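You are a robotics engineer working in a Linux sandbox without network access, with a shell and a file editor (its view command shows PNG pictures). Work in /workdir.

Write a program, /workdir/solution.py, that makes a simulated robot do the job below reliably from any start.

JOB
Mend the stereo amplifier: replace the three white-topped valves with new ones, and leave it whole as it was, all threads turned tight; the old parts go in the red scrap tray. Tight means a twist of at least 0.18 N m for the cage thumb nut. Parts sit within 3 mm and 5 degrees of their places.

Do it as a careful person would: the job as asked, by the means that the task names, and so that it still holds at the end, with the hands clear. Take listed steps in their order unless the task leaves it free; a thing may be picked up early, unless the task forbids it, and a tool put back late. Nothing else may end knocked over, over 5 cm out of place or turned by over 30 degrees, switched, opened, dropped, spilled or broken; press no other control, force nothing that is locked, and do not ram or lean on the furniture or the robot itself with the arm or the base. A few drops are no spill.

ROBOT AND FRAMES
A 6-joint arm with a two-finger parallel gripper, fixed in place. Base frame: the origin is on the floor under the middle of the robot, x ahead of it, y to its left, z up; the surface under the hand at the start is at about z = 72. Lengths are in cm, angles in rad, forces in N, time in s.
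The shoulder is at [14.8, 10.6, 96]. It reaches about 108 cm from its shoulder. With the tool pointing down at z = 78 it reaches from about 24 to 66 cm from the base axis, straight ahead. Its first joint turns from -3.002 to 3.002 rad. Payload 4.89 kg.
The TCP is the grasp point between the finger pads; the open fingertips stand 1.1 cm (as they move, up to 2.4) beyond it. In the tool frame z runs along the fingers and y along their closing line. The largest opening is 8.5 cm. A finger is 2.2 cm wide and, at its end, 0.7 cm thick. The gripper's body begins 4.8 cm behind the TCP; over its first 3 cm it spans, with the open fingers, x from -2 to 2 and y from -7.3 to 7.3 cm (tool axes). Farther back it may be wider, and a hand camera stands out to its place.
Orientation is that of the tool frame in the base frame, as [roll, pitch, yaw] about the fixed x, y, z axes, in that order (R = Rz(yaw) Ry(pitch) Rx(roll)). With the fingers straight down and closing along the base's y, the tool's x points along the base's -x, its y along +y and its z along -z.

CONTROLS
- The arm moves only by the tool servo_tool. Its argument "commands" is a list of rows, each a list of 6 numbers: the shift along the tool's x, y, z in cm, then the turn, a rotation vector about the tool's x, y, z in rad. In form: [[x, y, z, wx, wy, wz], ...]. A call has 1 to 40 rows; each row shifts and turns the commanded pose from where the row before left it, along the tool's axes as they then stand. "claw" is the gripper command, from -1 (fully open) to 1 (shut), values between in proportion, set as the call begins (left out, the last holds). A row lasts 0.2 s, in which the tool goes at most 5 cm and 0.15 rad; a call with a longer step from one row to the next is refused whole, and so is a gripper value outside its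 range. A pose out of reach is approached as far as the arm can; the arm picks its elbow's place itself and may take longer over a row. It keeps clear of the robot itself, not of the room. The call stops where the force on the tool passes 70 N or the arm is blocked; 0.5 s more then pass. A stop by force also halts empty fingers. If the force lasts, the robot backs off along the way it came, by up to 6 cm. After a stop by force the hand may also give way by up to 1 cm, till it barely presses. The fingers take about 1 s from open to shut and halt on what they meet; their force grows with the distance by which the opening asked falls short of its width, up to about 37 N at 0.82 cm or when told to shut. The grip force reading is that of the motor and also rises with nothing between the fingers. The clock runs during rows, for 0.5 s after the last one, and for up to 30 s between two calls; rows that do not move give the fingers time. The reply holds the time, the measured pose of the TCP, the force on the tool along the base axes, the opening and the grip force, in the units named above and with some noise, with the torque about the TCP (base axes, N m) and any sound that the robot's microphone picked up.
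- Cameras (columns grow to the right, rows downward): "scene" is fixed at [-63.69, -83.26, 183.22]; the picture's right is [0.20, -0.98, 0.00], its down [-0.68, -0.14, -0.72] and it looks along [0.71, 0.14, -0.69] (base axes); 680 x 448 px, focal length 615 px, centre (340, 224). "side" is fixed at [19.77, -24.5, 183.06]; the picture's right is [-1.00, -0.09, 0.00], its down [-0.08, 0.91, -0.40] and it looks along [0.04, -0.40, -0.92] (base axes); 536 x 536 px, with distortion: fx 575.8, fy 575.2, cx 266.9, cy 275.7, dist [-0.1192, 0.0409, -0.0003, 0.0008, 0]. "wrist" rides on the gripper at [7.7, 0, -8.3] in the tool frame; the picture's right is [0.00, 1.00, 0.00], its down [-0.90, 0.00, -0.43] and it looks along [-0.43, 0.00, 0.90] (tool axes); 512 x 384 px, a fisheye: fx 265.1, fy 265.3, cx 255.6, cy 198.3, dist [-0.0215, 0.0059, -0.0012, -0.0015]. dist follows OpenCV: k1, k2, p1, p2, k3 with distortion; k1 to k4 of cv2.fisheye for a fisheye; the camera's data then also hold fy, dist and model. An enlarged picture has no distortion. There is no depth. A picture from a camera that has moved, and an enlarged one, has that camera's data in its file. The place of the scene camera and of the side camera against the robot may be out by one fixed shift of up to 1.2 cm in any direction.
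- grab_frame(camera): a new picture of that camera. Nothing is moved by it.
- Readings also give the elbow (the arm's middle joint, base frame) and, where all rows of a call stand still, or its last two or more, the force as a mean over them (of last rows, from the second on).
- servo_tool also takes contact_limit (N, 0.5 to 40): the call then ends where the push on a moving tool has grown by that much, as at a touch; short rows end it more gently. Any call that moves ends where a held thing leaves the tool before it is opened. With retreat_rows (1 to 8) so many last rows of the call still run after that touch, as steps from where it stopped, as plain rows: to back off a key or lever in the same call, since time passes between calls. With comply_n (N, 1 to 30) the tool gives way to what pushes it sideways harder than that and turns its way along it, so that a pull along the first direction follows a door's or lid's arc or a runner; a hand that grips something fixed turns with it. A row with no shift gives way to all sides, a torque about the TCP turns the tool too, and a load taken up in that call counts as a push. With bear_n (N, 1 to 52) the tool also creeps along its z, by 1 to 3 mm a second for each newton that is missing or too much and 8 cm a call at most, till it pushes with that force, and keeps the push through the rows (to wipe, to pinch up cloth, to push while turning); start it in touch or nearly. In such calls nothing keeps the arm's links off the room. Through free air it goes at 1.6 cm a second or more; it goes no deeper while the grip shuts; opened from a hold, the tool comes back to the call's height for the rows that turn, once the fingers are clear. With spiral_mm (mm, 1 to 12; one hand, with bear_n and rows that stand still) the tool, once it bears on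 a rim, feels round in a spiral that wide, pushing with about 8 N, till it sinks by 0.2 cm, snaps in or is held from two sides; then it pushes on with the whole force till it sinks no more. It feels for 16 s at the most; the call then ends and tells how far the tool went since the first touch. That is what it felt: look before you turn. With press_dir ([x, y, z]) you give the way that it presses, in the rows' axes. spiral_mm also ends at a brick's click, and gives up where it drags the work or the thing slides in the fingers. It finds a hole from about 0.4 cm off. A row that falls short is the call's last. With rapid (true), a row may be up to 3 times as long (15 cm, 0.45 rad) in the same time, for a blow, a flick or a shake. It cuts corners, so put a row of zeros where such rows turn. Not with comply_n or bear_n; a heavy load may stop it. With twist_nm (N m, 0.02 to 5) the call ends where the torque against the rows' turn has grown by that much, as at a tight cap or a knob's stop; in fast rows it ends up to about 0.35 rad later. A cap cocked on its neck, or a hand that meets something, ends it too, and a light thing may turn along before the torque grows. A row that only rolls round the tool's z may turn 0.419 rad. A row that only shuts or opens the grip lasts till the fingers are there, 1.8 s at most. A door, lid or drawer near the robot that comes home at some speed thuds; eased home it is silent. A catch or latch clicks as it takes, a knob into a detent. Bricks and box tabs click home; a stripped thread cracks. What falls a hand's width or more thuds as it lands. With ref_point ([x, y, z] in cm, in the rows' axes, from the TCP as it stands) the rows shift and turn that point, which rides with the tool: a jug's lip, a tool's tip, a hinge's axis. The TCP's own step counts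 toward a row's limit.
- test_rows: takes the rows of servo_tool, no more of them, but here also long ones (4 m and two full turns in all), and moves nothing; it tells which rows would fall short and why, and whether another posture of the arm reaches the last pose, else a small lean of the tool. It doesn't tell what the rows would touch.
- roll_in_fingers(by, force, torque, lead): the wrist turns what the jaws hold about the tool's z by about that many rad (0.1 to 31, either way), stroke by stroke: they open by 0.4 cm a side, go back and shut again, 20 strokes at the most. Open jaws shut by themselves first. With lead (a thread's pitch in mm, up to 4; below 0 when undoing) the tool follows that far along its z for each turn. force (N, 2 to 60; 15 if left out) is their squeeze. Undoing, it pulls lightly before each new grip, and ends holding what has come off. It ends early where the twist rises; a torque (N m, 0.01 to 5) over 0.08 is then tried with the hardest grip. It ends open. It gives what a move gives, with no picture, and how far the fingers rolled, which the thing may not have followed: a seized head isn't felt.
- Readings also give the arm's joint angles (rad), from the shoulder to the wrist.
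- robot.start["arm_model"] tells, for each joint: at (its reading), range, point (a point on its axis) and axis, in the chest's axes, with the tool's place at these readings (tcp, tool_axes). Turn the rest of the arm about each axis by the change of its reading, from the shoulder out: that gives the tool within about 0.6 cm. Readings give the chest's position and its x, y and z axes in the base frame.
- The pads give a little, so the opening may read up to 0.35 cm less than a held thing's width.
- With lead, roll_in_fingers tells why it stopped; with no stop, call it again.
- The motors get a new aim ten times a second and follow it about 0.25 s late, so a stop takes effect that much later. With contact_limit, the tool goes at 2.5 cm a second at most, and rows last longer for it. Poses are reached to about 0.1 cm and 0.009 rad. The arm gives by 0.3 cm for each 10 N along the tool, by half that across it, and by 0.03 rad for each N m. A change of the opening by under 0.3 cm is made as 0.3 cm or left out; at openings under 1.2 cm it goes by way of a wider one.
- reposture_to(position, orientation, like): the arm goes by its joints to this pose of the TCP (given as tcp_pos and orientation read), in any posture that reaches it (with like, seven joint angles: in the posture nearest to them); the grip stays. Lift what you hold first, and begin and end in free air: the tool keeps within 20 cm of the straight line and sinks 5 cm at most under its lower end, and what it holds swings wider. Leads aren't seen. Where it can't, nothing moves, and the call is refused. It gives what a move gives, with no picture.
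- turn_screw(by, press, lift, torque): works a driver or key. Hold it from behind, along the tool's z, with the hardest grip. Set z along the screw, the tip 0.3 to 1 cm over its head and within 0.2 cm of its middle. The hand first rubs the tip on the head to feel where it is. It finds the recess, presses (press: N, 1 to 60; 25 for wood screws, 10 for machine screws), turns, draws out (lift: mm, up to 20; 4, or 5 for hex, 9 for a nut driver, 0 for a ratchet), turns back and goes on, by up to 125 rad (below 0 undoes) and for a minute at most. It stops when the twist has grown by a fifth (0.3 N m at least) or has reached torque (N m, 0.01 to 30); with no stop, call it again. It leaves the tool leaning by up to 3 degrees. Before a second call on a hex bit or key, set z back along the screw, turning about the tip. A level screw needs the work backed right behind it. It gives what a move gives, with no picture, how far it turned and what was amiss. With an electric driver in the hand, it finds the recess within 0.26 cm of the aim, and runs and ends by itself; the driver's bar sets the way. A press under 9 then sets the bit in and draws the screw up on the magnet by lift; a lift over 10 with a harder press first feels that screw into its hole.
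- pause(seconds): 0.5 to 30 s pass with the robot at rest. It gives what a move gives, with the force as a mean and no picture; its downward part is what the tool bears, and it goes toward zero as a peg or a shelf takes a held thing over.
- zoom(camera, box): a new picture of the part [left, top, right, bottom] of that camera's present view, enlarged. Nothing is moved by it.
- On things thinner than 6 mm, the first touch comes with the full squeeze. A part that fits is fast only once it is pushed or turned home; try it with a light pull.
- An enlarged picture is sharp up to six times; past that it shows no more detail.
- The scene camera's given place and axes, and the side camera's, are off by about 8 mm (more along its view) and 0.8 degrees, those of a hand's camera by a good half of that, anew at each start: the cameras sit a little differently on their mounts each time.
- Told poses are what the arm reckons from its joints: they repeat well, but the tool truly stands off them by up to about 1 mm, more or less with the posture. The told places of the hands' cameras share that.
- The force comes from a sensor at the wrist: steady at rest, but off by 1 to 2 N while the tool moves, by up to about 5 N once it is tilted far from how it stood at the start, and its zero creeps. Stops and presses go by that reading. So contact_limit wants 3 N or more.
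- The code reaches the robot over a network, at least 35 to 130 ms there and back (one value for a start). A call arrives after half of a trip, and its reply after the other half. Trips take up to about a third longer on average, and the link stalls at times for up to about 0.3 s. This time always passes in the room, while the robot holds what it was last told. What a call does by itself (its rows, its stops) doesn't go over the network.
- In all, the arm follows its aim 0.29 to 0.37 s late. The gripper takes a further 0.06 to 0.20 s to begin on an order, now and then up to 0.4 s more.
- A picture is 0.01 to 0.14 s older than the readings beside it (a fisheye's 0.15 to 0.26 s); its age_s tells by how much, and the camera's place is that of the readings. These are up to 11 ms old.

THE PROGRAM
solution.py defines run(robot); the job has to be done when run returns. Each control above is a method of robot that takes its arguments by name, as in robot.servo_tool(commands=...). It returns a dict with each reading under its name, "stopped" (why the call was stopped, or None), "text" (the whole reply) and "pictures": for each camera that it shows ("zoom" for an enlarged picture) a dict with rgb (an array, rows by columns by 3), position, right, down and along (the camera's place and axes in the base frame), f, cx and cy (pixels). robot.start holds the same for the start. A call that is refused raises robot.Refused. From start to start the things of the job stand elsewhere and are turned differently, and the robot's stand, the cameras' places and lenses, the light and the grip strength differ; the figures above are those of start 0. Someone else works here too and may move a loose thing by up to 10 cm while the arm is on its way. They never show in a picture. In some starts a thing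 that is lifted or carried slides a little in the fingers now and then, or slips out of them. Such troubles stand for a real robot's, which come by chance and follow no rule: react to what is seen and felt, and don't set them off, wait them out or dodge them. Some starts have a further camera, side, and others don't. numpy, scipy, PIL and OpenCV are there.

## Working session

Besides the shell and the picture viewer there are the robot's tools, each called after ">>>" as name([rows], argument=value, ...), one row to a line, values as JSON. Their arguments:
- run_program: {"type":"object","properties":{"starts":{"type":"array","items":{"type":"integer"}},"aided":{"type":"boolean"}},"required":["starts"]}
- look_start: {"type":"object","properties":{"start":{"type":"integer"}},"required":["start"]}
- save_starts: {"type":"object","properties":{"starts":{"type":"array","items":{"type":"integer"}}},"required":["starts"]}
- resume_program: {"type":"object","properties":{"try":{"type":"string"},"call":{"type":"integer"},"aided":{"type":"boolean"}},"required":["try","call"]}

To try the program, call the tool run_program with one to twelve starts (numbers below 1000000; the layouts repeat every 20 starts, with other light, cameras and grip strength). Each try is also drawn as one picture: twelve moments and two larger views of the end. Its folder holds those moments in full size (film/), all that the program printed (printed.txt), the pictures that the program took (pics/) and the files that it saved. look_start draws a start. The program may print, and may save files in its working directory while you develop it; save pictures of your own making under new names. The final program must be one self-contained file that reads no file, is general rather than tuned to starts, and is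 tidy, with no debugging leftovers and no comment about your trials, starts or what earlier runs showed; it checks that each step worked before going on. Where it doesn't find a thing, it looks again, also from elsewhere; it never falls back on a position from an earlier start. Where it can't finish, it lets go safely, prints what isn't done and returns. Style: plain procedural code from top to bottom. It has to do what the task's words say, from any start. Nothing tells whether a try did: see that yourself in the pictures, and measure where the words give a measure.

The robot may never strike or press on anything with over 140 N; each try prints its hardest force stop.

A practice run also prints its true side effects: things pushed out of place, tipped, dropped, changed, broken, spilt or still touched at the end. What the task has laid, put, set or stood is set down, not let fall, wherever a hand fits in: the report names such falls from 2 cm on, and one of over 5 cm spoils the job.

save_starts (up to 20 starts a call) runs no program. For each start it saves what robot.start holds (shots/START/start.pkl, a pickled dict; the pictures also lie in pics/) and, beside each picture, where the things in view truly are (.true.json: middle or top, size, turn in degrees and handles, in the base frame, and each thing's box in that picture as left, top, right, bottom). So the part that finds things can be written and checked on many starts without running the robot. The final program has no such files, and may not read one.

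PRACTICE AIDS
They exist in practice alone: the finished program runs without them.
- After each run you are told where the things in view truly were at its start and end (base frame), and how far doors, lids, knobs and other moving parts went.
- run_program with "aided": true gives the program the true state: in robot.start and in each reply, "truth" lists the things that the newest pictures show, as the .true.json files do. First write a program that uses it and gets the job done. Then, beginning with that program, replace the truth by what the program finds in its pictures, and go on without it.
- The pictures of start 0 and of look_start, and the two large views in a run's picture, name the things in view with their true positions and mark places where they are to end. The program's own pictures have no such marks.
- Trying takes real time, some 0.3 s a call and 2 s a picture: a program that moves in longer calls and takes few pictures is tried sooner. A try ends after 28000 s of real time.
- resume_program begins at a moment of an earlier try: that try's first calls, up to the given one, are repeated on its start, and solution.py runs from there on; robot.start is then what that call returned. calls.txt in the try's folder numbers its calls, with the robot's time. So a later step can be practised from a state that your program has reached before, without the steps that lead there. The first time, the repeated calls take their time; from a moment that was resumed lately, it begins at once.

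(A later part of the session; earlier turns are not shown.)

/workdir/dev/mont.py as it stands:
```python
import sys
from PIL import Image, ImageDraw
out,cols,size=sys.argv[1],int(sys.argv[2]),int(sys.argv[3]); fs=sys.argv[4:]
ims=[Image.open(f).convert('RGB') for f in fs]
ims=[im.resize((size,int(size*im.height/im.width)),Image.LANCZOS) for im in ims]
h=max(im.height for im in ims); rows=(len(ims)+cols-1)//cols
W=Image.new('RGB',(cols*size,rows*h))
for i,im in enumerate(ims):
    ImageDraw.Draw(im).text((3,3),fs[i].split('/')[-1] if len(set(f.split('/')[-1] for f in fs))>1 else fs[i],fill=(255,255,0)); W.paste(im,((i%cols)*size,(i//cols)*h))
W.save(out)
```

>>> run_program(starts=[311,312,313,314,315,316,317,318,319,320,321,322])

```text
start 311: the program ran to its end; ended at 1016 s after 520 calls; force stops 0; side effects: none; picture: runs/034_start311/film.png
truly, at the start (base frame, cm): valve cage middle [26.2, -50.2, 86.4], turned -135.0 degrees; mirror-topped valve middle [58.7, -33.9, 79.6], turned -135.0 degrees; mirror-topped valve middle [54.8, -37.8, 79.6], turned -135.0 degrees; mirror-topped valve middle [24.5, -51.8, 84.4], turned -135.0 degrees; mirror-topped valve middle [50.9, -41.7, 79.6], turned -135.0 degrees; cage thumb nut middle [33.8, -42.6, 90.6], turned -135.0 degrees; cage thumb nut middle [18.5, -57.8, 90.6], turned -135.0 degrees; white-topped valve middle [31.1, -45.3, 84.4], turned -135.0 degrees; white-topped valve middle [27.8, -48.6, 84.4], turned -135.0 degrees; white-topped valve middle [21.3, -55.1, 84.4], turned -135.0 degrees; scrap top [13.1, -79.5, 75.2], turned -135.0 degrees; stereo amplifier middle [28.6, -52.7, 83.1], turned -135.0 degrees
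truly, at the end (base frame, cm): valve cage middle [26.1, -50.2, 86.4], turned -135.0 degrees; mirror-topped valve middle [31.0, -45.3, 84.3], turned -135.0 degrees; mirror-topped valve middle [27.8, -48.6, 84.3], turned -135.0 degrees; mirror-topped valve middle [24.5, -51.8, 84.4], turned -135.0 degrees; mirror-topped valve middle [21.3, -55.1, 84.3], turned -135.0 degrees; cage thumb nut middle [33.8, -42.6, 90.6], turned -167.0 degrees; cage thumb nut middle [18.5, -57.8, 90.6], turned -146.0 degrees; white-topped valve middle [10.7, -82.8, 76.8], turned -132.0 degrees; white-topped valve middle [13.4, -79.7, 76.8], turned -134.0 degrees; white-topped valve middle [16.5, -76.2, 76.8], turned -133.0 degrees; scrap top [13.1, -79.5, 75.2], turned -135.0 degrees; stereo amplifier middle [28.6, -52.7, 83.1], turned -135.0 degrees; beige repair board middle [28.3, -52.3, 74.0], turned -135.0 degrees; red scrap tray middle [13.1, -79.5, 76.5], turned -135.0 degrees; leaflet middle [50.1, -73.9, 85.3], turned -131.0 degrees
truly, parts that move: badge press plunger slides from 0 (shut) to 31 (open) mm: -0 at the start, -0 to -0 on the way, -0 at the end; badge die slide slides from 0 (shut) to 100 (open) mm: 0 at the start, 0 to 0 on the way, 0 at the end
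A thumb nut is tightened to 0.32 N m.
A thumb nut is tightened to 0.23 N m.
The three valves are replaced and the amplifier is closed.

start 312: the program ran to its end; ended at 1080 s after 562 calls; force stops 0; side effects: none; picture: runs/034_start312/film.png
truly, at the start (base frame, cm): valve cage middle [19.1, -57.3, 86.4], turned -135.0 degrees; mirror-topped valve middle [51.6, -41.0, 79.6], turned -135.0 degrees; mirror-topped valve middle [47.7, -44.9, 79.6], turned -135.0 degrees; mirror-topped valve middle [17.5, -58.9, 84.4], turned -135.0 degrees; mirror-topped valve middle [43.9, -48.8, 79.6], turned -135.0 degrees; cage thumb nut middle [26.7, -49.6, 90.6], turned -135.0 degrees; cage thumb nut middle [11.5, -64.9, 90.6], turned -135.0 degrees; white-topped valve middle [24.0, -52.4, 84.4], turned -135.0 degrees; white-topped valve middle [20.7, -55.6, 84.4], turned -135.0 degrees; white-topped valve middle [14.2, -62.2, 84.4], turned -135.0 degrees; scrap top [6.0, -86.6, 75.2], turned -135.0 degrees; stereo amplifier middle [21.6, -59.7, 83.1], turned -135.0 degrees; beige repair board middle [21.2, -59.4, 74.0], turned -135.0 degrees
truly, at the end (base frame, cm): valve cage middle [19.2, -57.3, 86.4], turned -135.0 degrees; mirror-topped valve middle [24.0, -52.4, 84.4], turned -135.0 degrees; mirror-topped valve middle [20.7, -55.7, 84.4], turned -135.0 degrees; mirror-topped valve middle [17.5, -58.9, 84.4], turned -135.0 degrees; mirror-topped valve middle [14.2, -62.2, 84.3], turned -135.0 degrees; cage thumb nut middle [11.5, -64.9, 90.6], turned -149.0 degrees; cage thumb nut middle [26.7, -49.6, 90.6], turned -136.0 degrees; white-topped valve middle [2.1, -91.0, 76.8], turned 46.0 degrees; white-topped valve middle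 [5.2, -87.5, 76.8], turned 46.0 degrees; white-topped valve middle [8.9, -83.8, 76.8], turned 46.0 degrees; scrap top [6.0, -86.6, 75.2], turned -135.0 degrees; stereo amplifier middle [21.6, -59.8, 83.1], turned -135.0 degrees; beige repair board middle [21.2, -59.4, 74.0], turned -135.0 degrees; red scrap tray middle [6.0, -86.6, 76.5], turned -135.0 degrees; leaflet middle [40.4, -80.6, 85.3], turned -134.0 degrees
truly, parts that move: badge press plunger slides from 0 (shut) to 31 (open) mm: -0 at the start, -0 to -0 on the way, -0 at the end; badge die slide slides from 0 (shut) to 100 (open) mm: 0 at the start, 0 to 0 on the way, 0 at the end
Setback in fit_nut: a nut has moved.
A thumb nut is tightened to 0.29 N m.
A thumb nut is tightened to 0.27 N m.
The three valves are replaced and the amplifier is closed.

start 313: the program ran to its end; ended at 1050 s after 517 calls; force stops 0; side effects: none; picture: runs/034_start313/film.png
truly, at the start (base frame, cm): valve cage middle [19.1, -57.3, 86.4], turned -135.0 degrees; mirror-topped valve middle [51.6, -41.0, 79.6], turned -135.0 degrees; mirror-topped valve middle [47.7, -44.9, 79.6], turned -135.0 degrees; mirror-topped valve middle [17.5, -58.9, 84.4], turned -135.0 degrees; mirror-topped valve middle [43.9, -48.8, 79.6], turned -135.0 degrees; cage thumb nut middle [26.7, -49.6, 90.6], turned -135.0 degrees; cage thumb nut middle [11.5, -64.9, 90.6], turned -135.0 degrees; white-topped valve middle [24.0, -52.4, 84.4], turned -135.0 degrees; white-topped valve middle [20.7, -55.6, 84.4], turned -135.0 degrees; white-topped valve middle [14.2, -62.2, 84.4], turned -135.0 degrees; scrap top [6.0, -86.6, 75.2], turned -135.0 degrees; red scrap tray middle [6.0, -86.6, 76.5], turned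 -135.0 degrees
truly, at the end (base frame, cm): valve cage middle [19.1, -57.4, 86.4], turned -135.0 degrees; mirror-topped valve middle [24.0, -52.4, 84.4], turned -135.0 degrees; mirror-topped valve middle [20.7, -55.7, 84.4], turned -135.0 degrees; mirror-topped valve middle [17.5, -58.9, 84.4], turned -135.0 degrees; mirror-topped valve middle [14.2, -62.2, 84.4], turned -135.0 degrees; cage thumb nut middle [26.8, -49.7, 90.6], turned -154.0 degrees; cage thumb nut middle [11.5, -64.9, 90.6], turned -142.0 degrees; white-topped valve middle [2.5, -91.4, 76.8], turned 45.0 degrees; white-topped valve middle [5.5, -87.5, 76.8], turned 46.0 degrees; white-topped valve middle [9.3, -83.4, 76.8], turned 46.0 degrees; scrap top [6.0, -86.6, 75.2], turned -135.0 degrees; stereo amplifier middle [21.6, -59.8, 83.1], turned -135.0 degrees; beige repair board middle [21.2, -59.4, 74.0], turned -135.0 degrees; red scrap tray middle [6.0, -86.6, 76.5], turned -135.0 degrees; leaflet middle [40.2, -84.1, 85.3], turned -143.0 degrees
truly, parts that move: badge press plunger slides from 0 (shut) to 31 (open) mm: -0 at the start, -0 to -0 on the way, -0 at the end; badge die slide slides from 0 (shut) to 100 (open) mm: 0 at the start, 0 to 0 on the way, 0 at the end
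A thumb nut is tightened to 0.32 N m.
A thumb nut is tightened to 0.35 N m.
The three valves are replaced and the amplifier is closed.

start 314: the program ran to its end; ended at 1027 s after 520 calls; force stops 0; side effects: none; picture: runs/034_start314/film.png
truly, at the start (base frame, cm): valve cage middle [29.7, -60.8, 86.4], turned -135.0 degrees; mirror-topped valve middle [62.2, -44.5, 79.6], turned -135.0 degrees; mirror-topped valve middle [58.3, -48.4, 79.6], turned -135.0 degrees; mirror-topped valve middle [28.1, -62.4, 84.4], turned -135.0 degrees; mirror-topped valve middle [54.5, -52.3, 79.6], turned -135.0 degrees; cage thumb nut middle [37.3, -53.2, 90.6], turned -135.0 degrees; cage thumb nut middle [22.1, -68.4, 90.6], turned -135.0 degrees; white-topped valve middle [34.6, -55.9, 84.4], turned -135.0 degrees; white-topped valve middle [31.3, -59.2, 84.4], turned -135.0 degrees; white-topped valve middle [24.8, -65.7, 84.4], turned -135.0 degrees; scrap top [16.6, -90.2, 75.2], turned -135.0 degrees
truly, at the end (base frame, cm): valve cage middle [29.7, -60.8, 86.4], turned -135.0 degrees; mirror-topped valve middle [34.6, -55.9, 84.4], turned -135.0 degrees; mirror-topped valve middle [31.3, -59.2, 84.3], turned -135.0 degrees; mirror-topped valve middle [28.1, -62.4, 84.4], turned -135.0 degrees; mirror-topped valve middle [24.8, -65.7, 84.3], turned -135.0 degrees; cage thumb nut middle [37.3, -53.2, 90.6], turned -170.0 degrees; cage thumb nut middle [22.1, -68.5, 90.6], turned -145.0 degrees; white-topped valve middle [13.6, -93.6, 76.8], turned 46.0 degrees; white-topped valve middle [17.0, -89.9, 76.8], turned -134.0 degrees; white-topped valve middle [19.9, -86.7, 76.8], turned 46.0 degrees; scrap top [16.6, -90.2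, 75.2], turned -135.0 degrees; stereo amplifier middle [32.2, -63.3, 83.1], turned -135.0 degrees; beige repair board middle [31.8, -62.9, 74.0], turned -135.0 degrees; red scrap tray middle [16.6, -90.2, 76.5], turned -135.0 degrees; leaflet middle [51.2, -86.7, 85.3], turned -141.0 degrees
truly, parts that move: badge press plunger slides from 0 (shut) to 31 (open) mm: -0 at the start, -0 to -0 on the way, -0 at the end; badge die slide slides from 0 (shut) to 100 (open) mm: 0 at the start, 0 to 0 on the way, 0 at the end
A thumb nut is tightened to 0.33 N m.
A thumb nut is tightened to 0.38 N m.
The three valves are replaced and the amplifier is closed.

start 315: the program ran to its end; ended at 1028 s after 511 calls; force stops 0; side effects: none; picture: runs/034_start315/film.png
truly, at the start (base frame, cm): valve cage middle [60.8, 29.7, 86.4], turned -45.0 degrees; mirror-topped valve middle [44.5, 62.2, 79.6], turned -45.0 degrees; mirror-topped valve middle [48.4, 58.4, 79.6], turned -45.0 degrees; mirror-topped valve middle [62.4, 28.1, 84.4], turned -45.0 degrees; mirror-topped valve middle [52.3, 54.5, 79.6], turned -45.0 degrees; cage thumb nut middle [53.2, 37.4, 90.6], turned -45.0 degrees; cage thumb nut middle [68.4, 22.1, 90.6], turned -45.0 degrees; white-topped valve middle [55.9, 34.6, 84.4], turned -45.0 degrees; white-topped valve middle [59.2, 31.3, 84.4], turned -45.0 degrees; white-topped valve middle [65.7, 24.8, 84.4], turned -45.0 degrees; scrap top [90.1, 16.7, 75.2], turned -45.0 degrees; stereo amplifier middle [63.3, 32.2, 83.1], turned -45.0 degrees; beige repair board middle [62.9, 31.8, 74.0], turned -45.0 degrees
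truly, at the end (base frame, cm): valve cage middle [60.8, 29.8, 86.4], turned -45.0 degrees; mirror-topped valve middle [55.9, 34.6, 84.4], turned -45.0 degrees; mirror-topped valve middle [59.2, 31.3, 84.4], turned -45.0 degrees; mirror-topped valve middle [62.4, 28.1, 84.4], turned -45.0 degrees; mirror-topped valve middle [65.7, 24.8, 84.3], turned -45.0 degrees; cage thumb nut middle [53.2, 37.4, 90.6], turned -76.0 degrees; cage thumb nut middle [68.5, 22.1, 90.6], turned -65.0 degrees; white-topped valve middle [93.6, 13.9, 76.8], turned 134.0 degrees; white-topped valve middle [90.8, 16.4, 76.8], turned 136.0 degrees; white-topped valve middle [86.9, 19.8, 76.8], turned 136.0 degrees; scrap top [90.2, 16.7, 75.2], turned -45.0 degrees; stereo amplifier middle [63.3, 32.2, 83.1], turned -45.0 degrees; beige repair board middle [62.9, 31.8, 74.0], turned -45.0 degrees; red scrap tray middle [90.2, 16.7, 76.5], turned -45.0 degrees; leaflet middle [81.0, 54.3, 85.3], turned -43.0 degrees
truly, parts that move: badge press plunger slides from 0 (shut) to 31 (open) mm: -0 at the start, -0 to -0 on the way, -0 at the end; badge die slide slides from 0 (shut) to 100 (open) mm: 0 at the start, 0 to 0 on the way, 0 at the end
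A thumb nut is tightened to 0.30 N m.
A thumb nut is tightened to 0.26 N m.
The three valves are replaced and the amplifier is closed.

start 316: the program ran to its end; ended at 1086 s after 526 calls; force stops 0; side effects: none; picture: runs/034_start316/film.png
truly, at the start (base frame, cm): valve cage middle [26.2, -64.3, 86.4], turned -135.0 degrees; mirror-topped valve middle [58.7, -48.1, 79.6], turned -135.0 degrees; mirror-topped valve middle [54.8, -52.0, 79.6], turned -135.0 degrees; mirror-topped valve middle [24.5, -66.0, 84.4], turned -135.0 degrees; mirror-topped valve middle [50.9, -55.9, 79.6], turned -135.0 degrees; cage thumb nut middle [33.8, -56.7, 90.6], turned -135.0 degrees; cage thumb nut middle [18.5, -72.0, 90.6], turned -135.0 degrees; white-topped valve middle [31.1, -59.5, 84.4], turned -135.0 degrees; white-topped valve middle [27.8, -62.7, 84.4], turned -135.0 degrees; white-topped valve middle [21.3, -69.2, 84.4], turned -135.0 degrees; scrap top [13.1, -93.7, 75.2], turned -135.0 degrees; red scrap tray middle [13.1, -93.7, 76.5], turned -135.0 degrees
truly, at the end (base frame, cm): valve cage middle [26.2, -64.3, 86.4], turned -135.0 degrees; mirror-topped valve middle [31.1, -59.5, 84.3], turned -135.0 degrees; mirror-topped valve middle [27.8, -62.7, 84.3], turned -135.0 degrees; mirror-topped valve middle [24.6, -66.0, 84.4], turned -135.0 degrees; mirror-topped valve middle [21.3, -69.2, 84.3], turned -135.0 degrees; cage thumb nut middle [33.8, -56.7, 90.6], turned -165.0 degrees; cage thumb nut middle [18.5, -72.0, 90.6], turned -145.0 degrees; white-topped valve middle [10.2, -97.0, 76.8], turned -134.0 degrees; white-topped valve middle [13.2, -93.5, 76.8], turned -134.0 degrees; white-topped valve middle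 [16.4, -90.2, 76.8], turned -134.0 degrees; scrap top [13.1, -93.7, 75.2], turned -135.0 degrees; stereo amplifier middle [28.7, -66.8, 83.1], turned -135.0 degrees; beige repair board middle [28.3, -66.5, 74.0], turned -135.0 degrees; red scrap tray middle [13.1, -93.7, 76.5], turned -135.0 degrees; leaflet middle [51.8, -86.7, 85.3], turned -130.0 degrees
truly, parts that move: badge press plunger slides from 0 (shut) to 31 (open) mm: -0 at the start, -0 to -0 on the way, -0 at the end; badge die slide slides from 0 (shut) to 100 (open) mm: 0 at the start, 0 to 0 on the way, 0 at the end
A thumb nut is tightened to 0.28 N m.
A thumb nut is tightened to 0.32 N m.
The three valves are replaced and the amplifier is closed.

start 317: the program ran to its end; ended at 1024 s after 523 calls; force stops 0; side effects: none; picture: runs/034_start317/film.png
truly, at the start (base frame, cm): valve cage middle [15.6, -53.7, 86.4], turned -135.0 degrees; mirror-topped valve middle [48.1, -37.5, 79.6], turned -135.0 degrees; mirror-topped valve middle [44.2, -41.4, 79.6], turned -135.0 degrees; mirror-topped valve middle [13.9, -55.4, 84.4], turned -135.0 degrees; mirror-topped valve middle [40.3, -45.2, 79.6], turned -135.0 degrees; cage thumb nut middle [23.2, -46.1, 90.6], turned -135.0 degrees; cage thumb nut middle [7.9, -61.4, 90.6], turned -135.0 degrees; white-topped valve middle [20.4, -48.9, 84.4], turned -135.0 degrees; white-topped valve middle [17.2, -52.1, 84.4], turned -135.0 degrees; white-topped valve middle [10.7, -58.6, 84.4], turned -135.0 degrees; scrap top [2.5, -83.1, 75.2], turned -135.0 degrees; stereo amplifier middle [18.0, -56.2, 83.1], turned -135.0 degrees
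truly, at the end (base frame, cm): valve cage middle [15.6, -53.7, 86.4], turned -135.0 degrees; mirror-topped valve middle [20.5, -48.9, 84.4], turned -135.0 degrees; mirror-topped valve middle [17.2, -52.1, 84.4], turned -135.0 degrees; mirror-topped valve middle [13.9, -55.4, 84.4], turned -135.0 degrees; mirror-topped valve middle [10.7, -58.6, 84.3], turned -135.0 degrees; cage thumb nut middle [23.2, -46.1, 90.6], turned -150.0 degrees; cage thumb nut middle [7.9, -61.4, 90.6], turned -115.0 degrees; white-topped valve middle [-0.8, -87.2, 76.8], turned 46.0 degrees; white-topped valve middle [2.2, -83.5, 76.8], turned 46.0 degrees; white-topped valve middle [5.7, -79.9, 76.8], turned 46.0 degrees; scrap top [2.5, -83.1, 75.2], turned -135.0 degrees; stereo amplifier middle [18.0, -56.2, 83.1], turned -135.0 degrees; beige repair board middle [17.7, -55.9, 74.0], turned -135.0 degrees; red scrap tray middle [2.5, -83.1, 76.5], turned -135.0 degrees
truly, parts that move: badge press plunger slides from 0 (shut) to 31 (open) mm: -0 at the start, -0 to -0 on the way, -0 at the end; badge die slide slides from 0 (shut) to 100 (open) mm: 0 at the start, 0 to 0 on the way, 0 at the end
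A thumb nut is tightened to 0.24 N m.
A thumb nut is tightened to 0.31 N m.
The three valves are replaced and the amplifier is closed.

start 318: the program ran to its end; ended at 1034 s after 507 calls; force stops 0; side effects: none; picture: runs/034_start318/film.png
truly, at the start (base frame, cm): valve cage middle [26.2, -43.1, 86.4], turned -135.0 degrees; mirror-topped valve middle [58.7, -26.9, 79.6], turned -135.0 degrees; mirror-topped valve middle [54.8, -30.7, 79.6], turned -135.0 degrees; mirror-topped valve middle [24.5, -44.8, 84.4], turned -135.0 degrees; mirror-topped valve middle [50.9, -34.6, 79.6], turned -135.0 degrees; cage thumb nut middle [33.8, -35.5, 90.6], turned -135.0 degrees; cage thumb nut middle [18.5, -50.8, 90.6], turned -135.0 degrees; white-topped valve middle [31.0, -38.2, 84.4], turned -135.0 degrees; white-topped valve middle [27.8, -41.5, 84.4], turned -135.0 degrees; white-topped valve middle [21.3, -48.0, 84.4], turned -135.0 degrees; scrap top [13.1, -72.5, 75.2], turned -135.0 degrees; stereo amplifier middle [28.6, -45.6, 83.1], turned -135.0 degrees
truly, at the end (base frame, cm): valve cage middle [26.1, -43.1, 86.4], turned -135.0 degrees; mirror-topped valve middle [31.1, -38.2, 84.3], turned -135.0 degrees; mirror-topped valve middle [27.8, -41.5, 84.3], turned -135.0 degrees; mirror-topped valve middle [24.6, -44.7, 84.4], turned -135.0 degrees; mirror-topped valve middle [21.3, -48.0, 84.3], turned -135.0 degrees; cage thumb nut middle [33.8, -35.5, 90.6], turned -171.0 degrees; cage thumb nut middle [18.5, -50.7, 90.6], turned -141.0 degrees; white-topped valve middle [9.7, -76.3, 76.8], turned 46.0 degrees; white-topped valve middle [13.2, -72.4, 76.8], turned -134.0 degrees; white-topped valve middle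 [16.6, -68.5, 76.8], turned -133.0 degrees; scrap top [13.1, -72.5, 75.2], turned -135.0 degrees; stereo amplifier middle [28.7, -45.6, 83.1], turned -135.0 degrees; beige repair board middle [28.3, -45.2, 74.0], turned -135.0 degrees; red scrap tray middle [13.1, -72.5, 76.5], turned -135.0 degrees; leaflet middle [48.4, -69.2, 85.3], turned -132.0 degrees
truly, parts that move: badge press plunger slides from 0 (shut) to 31 (open) mm: -0 at the start, -0 to -0 on the way, -0 at the end; badge die slide slides from 0 (shut) to 100 (open) mm: 0 at the start, 0 to 0 on the way, 0 at the end
A thumb nut is tightened to 0.35 N m.
A thumb nut is tightened to 0.34 N m.
The three valves are replaced and the amplifier is closed.

start 319: the program ran to its end; ended at 1046 s after 510 calls; force stops 0; side effects: none; picture: runs/034_start319/film.png
truly, at the start (base frame, cm): valve cage middle [26.2, -64.3, 86.4], turned -135.0 degrees; mirror-topped valve middle [58.7, -48.1, 79.6], turned -135.0 degrees; mirror-topped valve middle [54.8, -52.0, 79.6], turned -135.0 degrees; mirror-topped valve middle [24.5, -66.0, 84.4], turned -135.0 degrees; mirror-topped valve middle [50.9, -55.9, 79.6], turned -135.0 degrees; cage thumb nut middle [33.8, -56.7, 90.6], turned -135.0 degrees; cage thumb nut middle [18.5, -72.0, 90.6], turned -135.0 degrees; white-topped valve middle [31.1, -59.5, 84.4], turned -135.0 degrees; white-topped valve middle [27.8, -62.7, 84.4], turned -135.0 degrees; white-topped valve middle [21.3, -69.2, 84.4], turned -135.0 degrees; scrap top [13.1, -93.7, 75.2], turned -135.0 degrees
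truly, at the end (base frame, cm): valve cage middle [26.2, -64.4, 86.4], turned -135.0 degrees; mirror-topped valve middle [31.0, -59.5, 84.3], turned -135.0 degrees; mirror-topped valve middle [27.8, -62.7, 84.3], turned -135.0 degrees; mirror-topped valve middle [24.6, -66.0, 84.4], turned -135.0 degrees; mirror-topped valve middle [21.3, -69.2, 84.3], turned -135.0 degrees; cage thumb nut middle [33.8, -56.7, 90.6], turned -161.0 degrees; cage thumb nut middle [18.5, -72.0, 90.6], turned -148.0 degrees; white-topped valve middle [9.4, -98.1, 76.8], turned 46.0 degrees; white-topped valve middle [13.5, -93.8, 76.8], turned -134.0 degrees; white-topped valve middle [16.2, -90.6, 76.8], turned 46.0 degrees; scrap top [13.1, -93.7, 75.2], turned -135.0 degrees; stereo amplifier middle [28.7, -66.8, 83.1], turned -135.0 degrees; beige repair board middle [28.3, -66.5, 74.0], turned -135.0 degrees; red scrap tray middle [13.1, -93.7, 76.5], turned -135.0 degrees; leaflet middle [51.5, -87.1, 85.3], turned -126.0 degrees
truly, parts that move: badge press plunger slides from 0 (shut) to 31 (open) mm: -0 at the start, -0 to -0 on the way, -0 at the end; badge die slide slides from 0 (shut) to 100 (open) mm: 0 at the start, 0 to 0 on the way, 0 at the end
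A thumb nut is tightened to 0.25 N m.
A thumb nut is tightened to 0.26 N m.
The three valves are replaced and the amplifier is closed.

start 320: the program ran to its end; ended at 1021 s after 511 calls; force stops 0; side effects: none; picture: runs/034_start320/film.png
truly, at the start (base frame, cm): valve cage middle [22.6, -60.8, 86.4], turned -135.0 degrees; mirror-topped valve middle [55.2, -44.5, 79.6], turned -135.0 degrees; mirror-topped valve middle [51.3, -48.4, 79.6], turned -135.0 degrees; mirror-topped valve middle [21.0, -62.4, 84.4], turned -135.0 degrees; mirror-topped valve middle [47.4, -52.3, 79.6], turned -135.0 degrees; cage thumb nut middle [30.3, -53.2, 90.6], turned -135.0 degrees; cage thumb nut middle [15.0, -68.4, 90.6], turned -135.0 degrees; white-topped valve middle [27.5, -55.9, 84.4], turned -135.0 degrees; white-topped valve middle [24.3, -59.2, 84.4], turned -135.0 degrees; white-topped valve middle [17.7, -65.7, 84.4], turned -135.0 degrees; scrap top [9.5, -90.2, 75.2], turned -135.0 degrees; stereo amplifier middle [25.1, -63.3, 83.1], turned -135.0 degrees
truly, at the end (base frame, cm): valve cage middle [22.6, -60.7, 86.4], turned -135.0 degrees; mirror-topped valve middle [27.5, -55.9, 84.3], turned -135.0 degrees; mirror-topped valve middle [24.2, -59.2, 84.4], turned -135.0 degrees; mirror-topped valve middle [21.0, -62.4, 84.4], turned -135.0 degrees; mirror-topped valve middle [17.7, -65.7, 84.4], turned -135.0 degrees; cage thumb nut middle [30.2, -53.2, 90.6], turned -161.0 degrees; cage thumb nut middle [15.0, -68.5, 90.6], turned -133.0 degrees; white-topped valve middle [6.3, -94.5, 76.8], turned 46.0 degrees; white-topped valve middle [10.0, -90.0, 76.8], turned -134.0 degrees; white-topped valve middle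 [12.9, -86.8, 76.8], turned 46.0 degrees; scrap top [9.5, -90.2, 75.2], turned -135.0 degrees; stereo amplifier middle [25.1, -63.3, 83.1], turned -135.0 degrees; beige repair board middle [24.7, -62.9, 74.0], turned -135.0 degrees; red scrap tray middle [9.5, -90.2, 76.5], turned -135.0 degrees; leaflet middle [48.1, -82.7, 85.3], turned -137.0 degrees
truly, parts that move: badge press plunger slides from 0 (shut) to 31 (open) mm: -0 at the start, -0 to -0 on the way, -0 at the end; badge die slide slides from 0 (shut) to 100 (open) mm: 0 at the start, 0 to 0 on the way, 0 at the end
A thumb nut is tightened to 0.24 N m.
A thumb nut is tightened to 0.23 N m.
The three valves are replaced and the amplifier is closed.

start 321: the program ran to its end; ended at 1053 s after 530 calls; force stops 0; side effects: none; picture: runs/034_start321/film.png
truly, at the start (base frame, cm): valve cage middle [29.7, -46.7, 86.4], turned -135.0 degrees; mirror-topped valve middle [62.2, -30.4, 79.6], turned -135.0 degrees; mirror-topped valve middle [58.3, -34.3, 79.6], turned -135.0 degrees; mirror-topped valve middle [28.1, -48.3, 84.4], turned -135.0 degrees; mirror-topped valve middle [54.5, -38.2, 79.6], turned -135.0 degrees; cage thumb nut middle [37.3, -39.0, 90.6], turned -135.0 degrees; cage thumb nut middle [22.1, -54.3, 90.6], turned -135.0 degrees; white-topped valve middle [34.6, -41.8, 84.4], turned -135.0 degrees; white-topped valve middle [31.3, -45.0, 84.4], turned -135.0 degrees; white-topped valve middle [24.8, -51.5, 84.4], turned -135.0 degrees; scrap top [16.6, -76.0, 75.2], turned -135.0 degrees
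truly, at the end (base frame, cm): valve cage middle [29.6, -46.7, 86.4], turned -135.0 degrees; mirror-topped valve middle [34.6, -41.8, 84.3], turned -135.0 degrees; mirror-topped valve middle [31.3, -45.0, 84.4], turned -135.0 degrees; mirror-topped valve middle [28.1, -48.3, 84.4], turned -135.0 degrees; mirror-topped valve middle [24.8, -51.5, 84.3], turned -135.0 degrees; cage thumb nut middle [37.4, -39.0, 90.6], turned -176.0 degrees; cage thumb nut middle [22.1, -54.3, 90.6], turned -147.0 degrees; white-topped valve middle [13.9, -79.3, 76.8], turned -134.0 degrees; white-topped valve middle [17.8, -74.9, 76.8], turned -133.0 degrees; white-topped valve middle [20.7, -71.9, 76.8], turned -134.0 degrees; scrap top [16.6, -76.0, 75.2], turned -135.0 degrees; stereo amplifier middle [32.2, -49.1, 83.1], turned -135.0 degrees; beige repair board middle [31.8, -48.8, 74.0], turned -135.0 degrees; red scrap tray middle [16.6, -76.0, 76.5], turned -135.0 degrees; leaflet middle [52.6, -74.0, 85.3], turned -132.0 degrees
truly, parts that move: badge press plunger slides from 0 (shut) to 31 (open) mm: -0 at the start, -0 to -0 on the way, -0 at the end; badge die slide slides from 0 (shut) to 100 (open) mm: 0 at the start, 0 to 0 on the way, 0 at the end
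A thumb nut is tightened to 0.36 N m.
A thumb nut is tightened to 0.23 N m.
The three valves are replaced and the amplifier is closed.

start 322: the program ran to its end; ended at 1035 s after 554 calls; force stops 0; side effects: none; picture: runs/034_start322/film.png
truly, at the start (base frame, cm): valve cage middle [26.2, -64.3, 86.4], turned -135.0 degrees; mirror-topped valve middle [58.7, -48.1, 79.6], turned -135.0 degrees; mirror-topped valve middle [54.8, -52.0, 79.6], turned -135.0 degrees; mirror-topped valve middle [24.5, -66.0, 84.4], turned -135.0 degrees; mirror-topped valve middle [50.9, -55.9, 79.6], turned -135.0 degrees; cage thumb nut middle [33.8, -56.7, 90.6], turned -135.0 degrees; cage thumb nut middle [18.5, -72.0, 90.6], turned -135.0 degrees; white-topped valve middle [31.1, -59.5, 84.4], turned -135.0 degrees; white-topped valve middle [27.8, -62.7, 84.4], turned -135.0 degrees; white-topped valve middle [21.3, -69.2, 84.4], turned -135.0 degrees; scrap top [13.1, -93.7, 75.2], turned -135.0 degrees; stereo amplifier middle [28.7, -66.8, 83.1], turned -135.0 degrees
truly, at the end (base frame, cm): valve cage middle [26.0, -64.2, 86.4], turned -135.0 degrees; mirror-topped valve middle [31.0, -59.5, 84.4], turned -135.0 degrees; mirror-topped valve middle [27.8, -62.7, 84.4], turned -135.0 degrees; mirror-topped valve middle [24.6, -66.0, 84.4], turned -135.0 degrees; mirror-topped valve middle [21.3, -69.2, 84.3], turned -135.0 degrees; cage thumb nut middle [33.8, -56.7, 90.6], turned -168.0 degrees; cage thumb nut middle [18.5, -72.0, 90.6], turned -143.0 degrees; white-topped valve middle [10.8, -96.8, 76.8], turned -131.0 degrees; white-topped valve middle [13.3, -93.4, 76.8], turned -134.0 degrees; white-topped valve middle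 [16.2, -90.2, 76.8], turned -134.0 degrees; scrap top [13.1, -93.7, 75.2], turned -135.0 degrees; stereo amplifier middle [28.7, -66.8, 83.1], turned -135.0 degrees; beige repair board middle [28.3, -66.5, 74.0], turned -135.0 degrees; red scrap tray middle [13.1, -93.7, 76.5], turned -135.0 degrees; leaflet middle [52.2, -86.4, 85.3], turned -127.0 degrees
truly, parts that move: badge press plunger slides from 0 (shut) to 31 (open) mm: -0 at the start, -0 to -0 on the way, -0 at the end; badge die slide slides from 0 (shut) to 100 (open) mm: 0 at the start, 0 to 0 on the way, 0 at the end
Setback in fit_nut: a part slipped out of the fingers.
A thumb nut is tightened to 0.23 N m.
A thumb nut is tightened to 0.24 N m.
The three valves are replaced and the amplifier is closed.
```

```bash
cd /workdir && python3 dev/mont.py /tmp/end34.png 4 480 $(for s in $(seq 311 322); do ls runs/034_start$s/film/11_*; done); cmp solution.py dev/solution_run034.py && echo same; for s in $(seq 311 322); do cmp solution.py runs/034_start$s/solution.py; done
```

```text
same
```

View /tmp/end34.png

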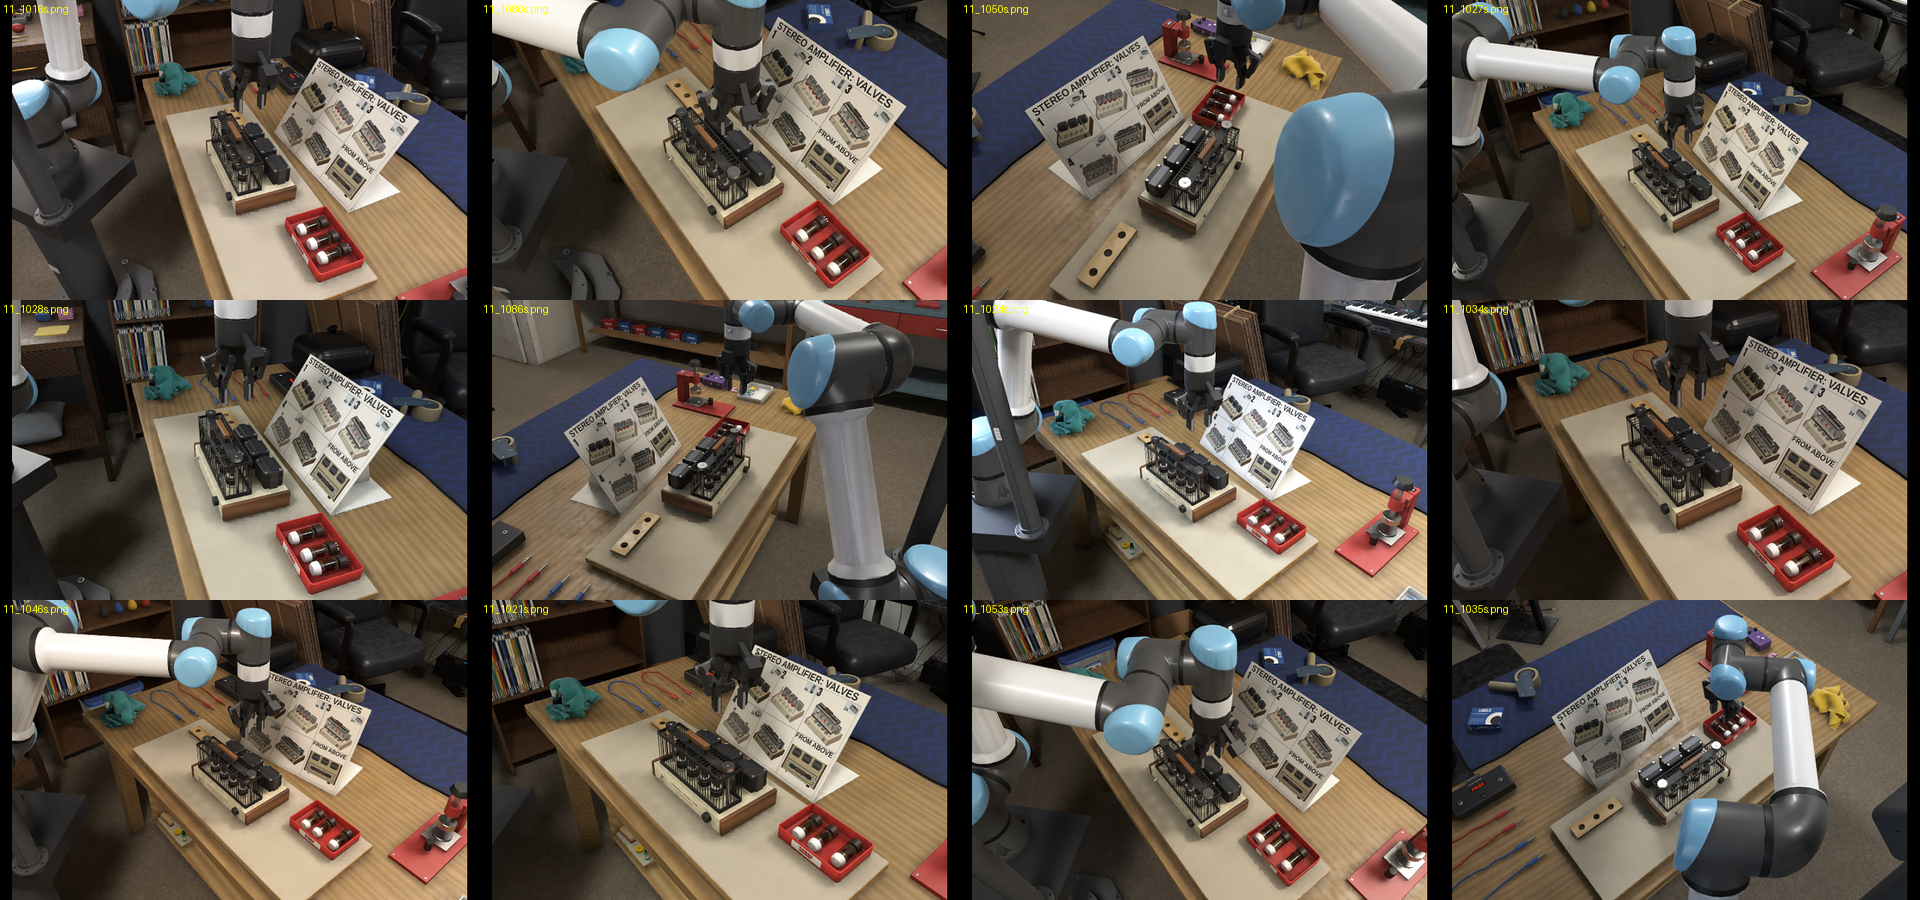

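View /workdir/runs/034_start322/film.png

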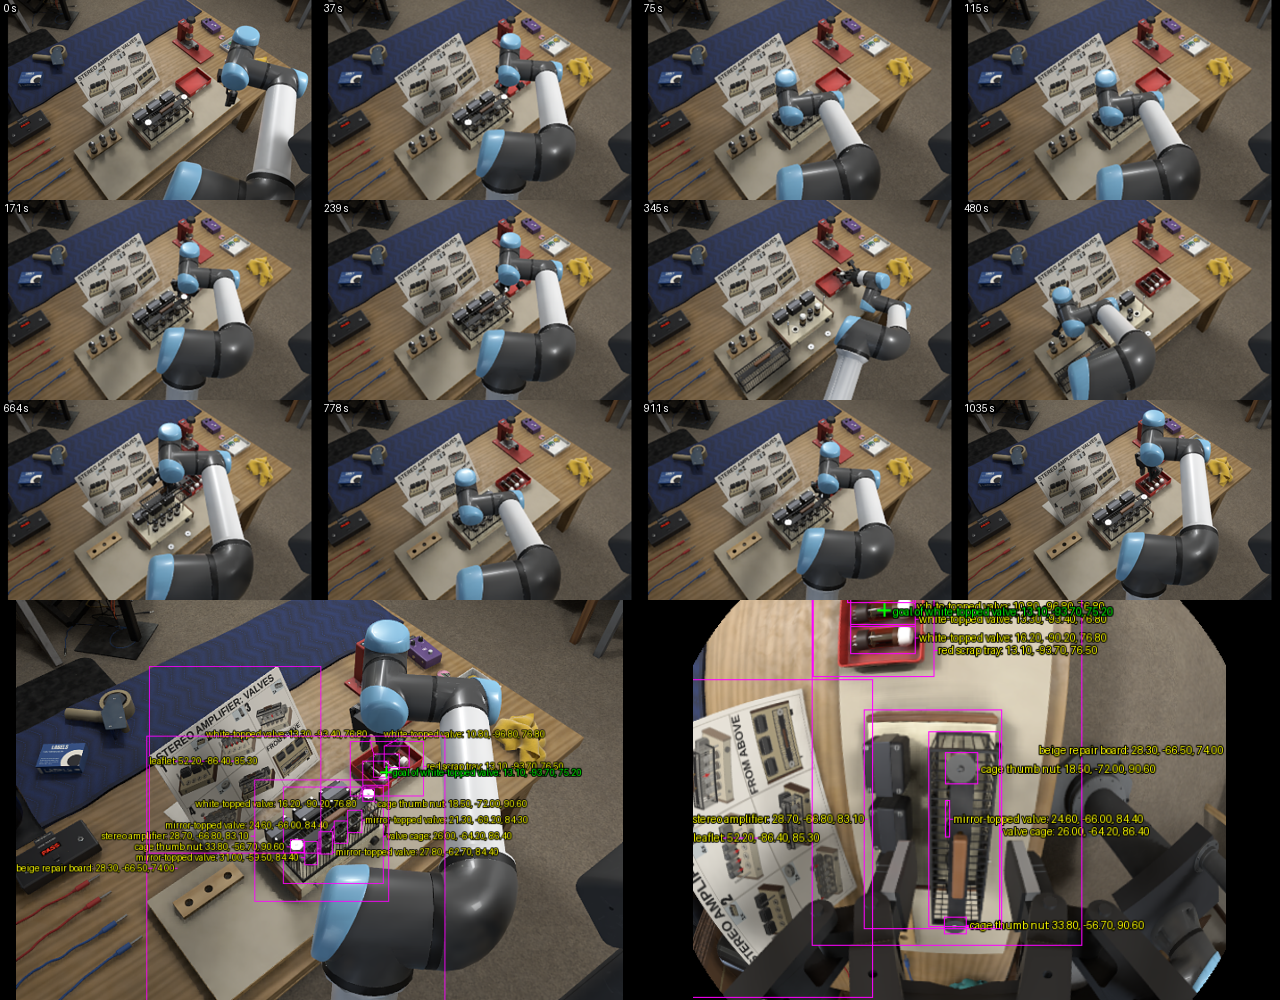

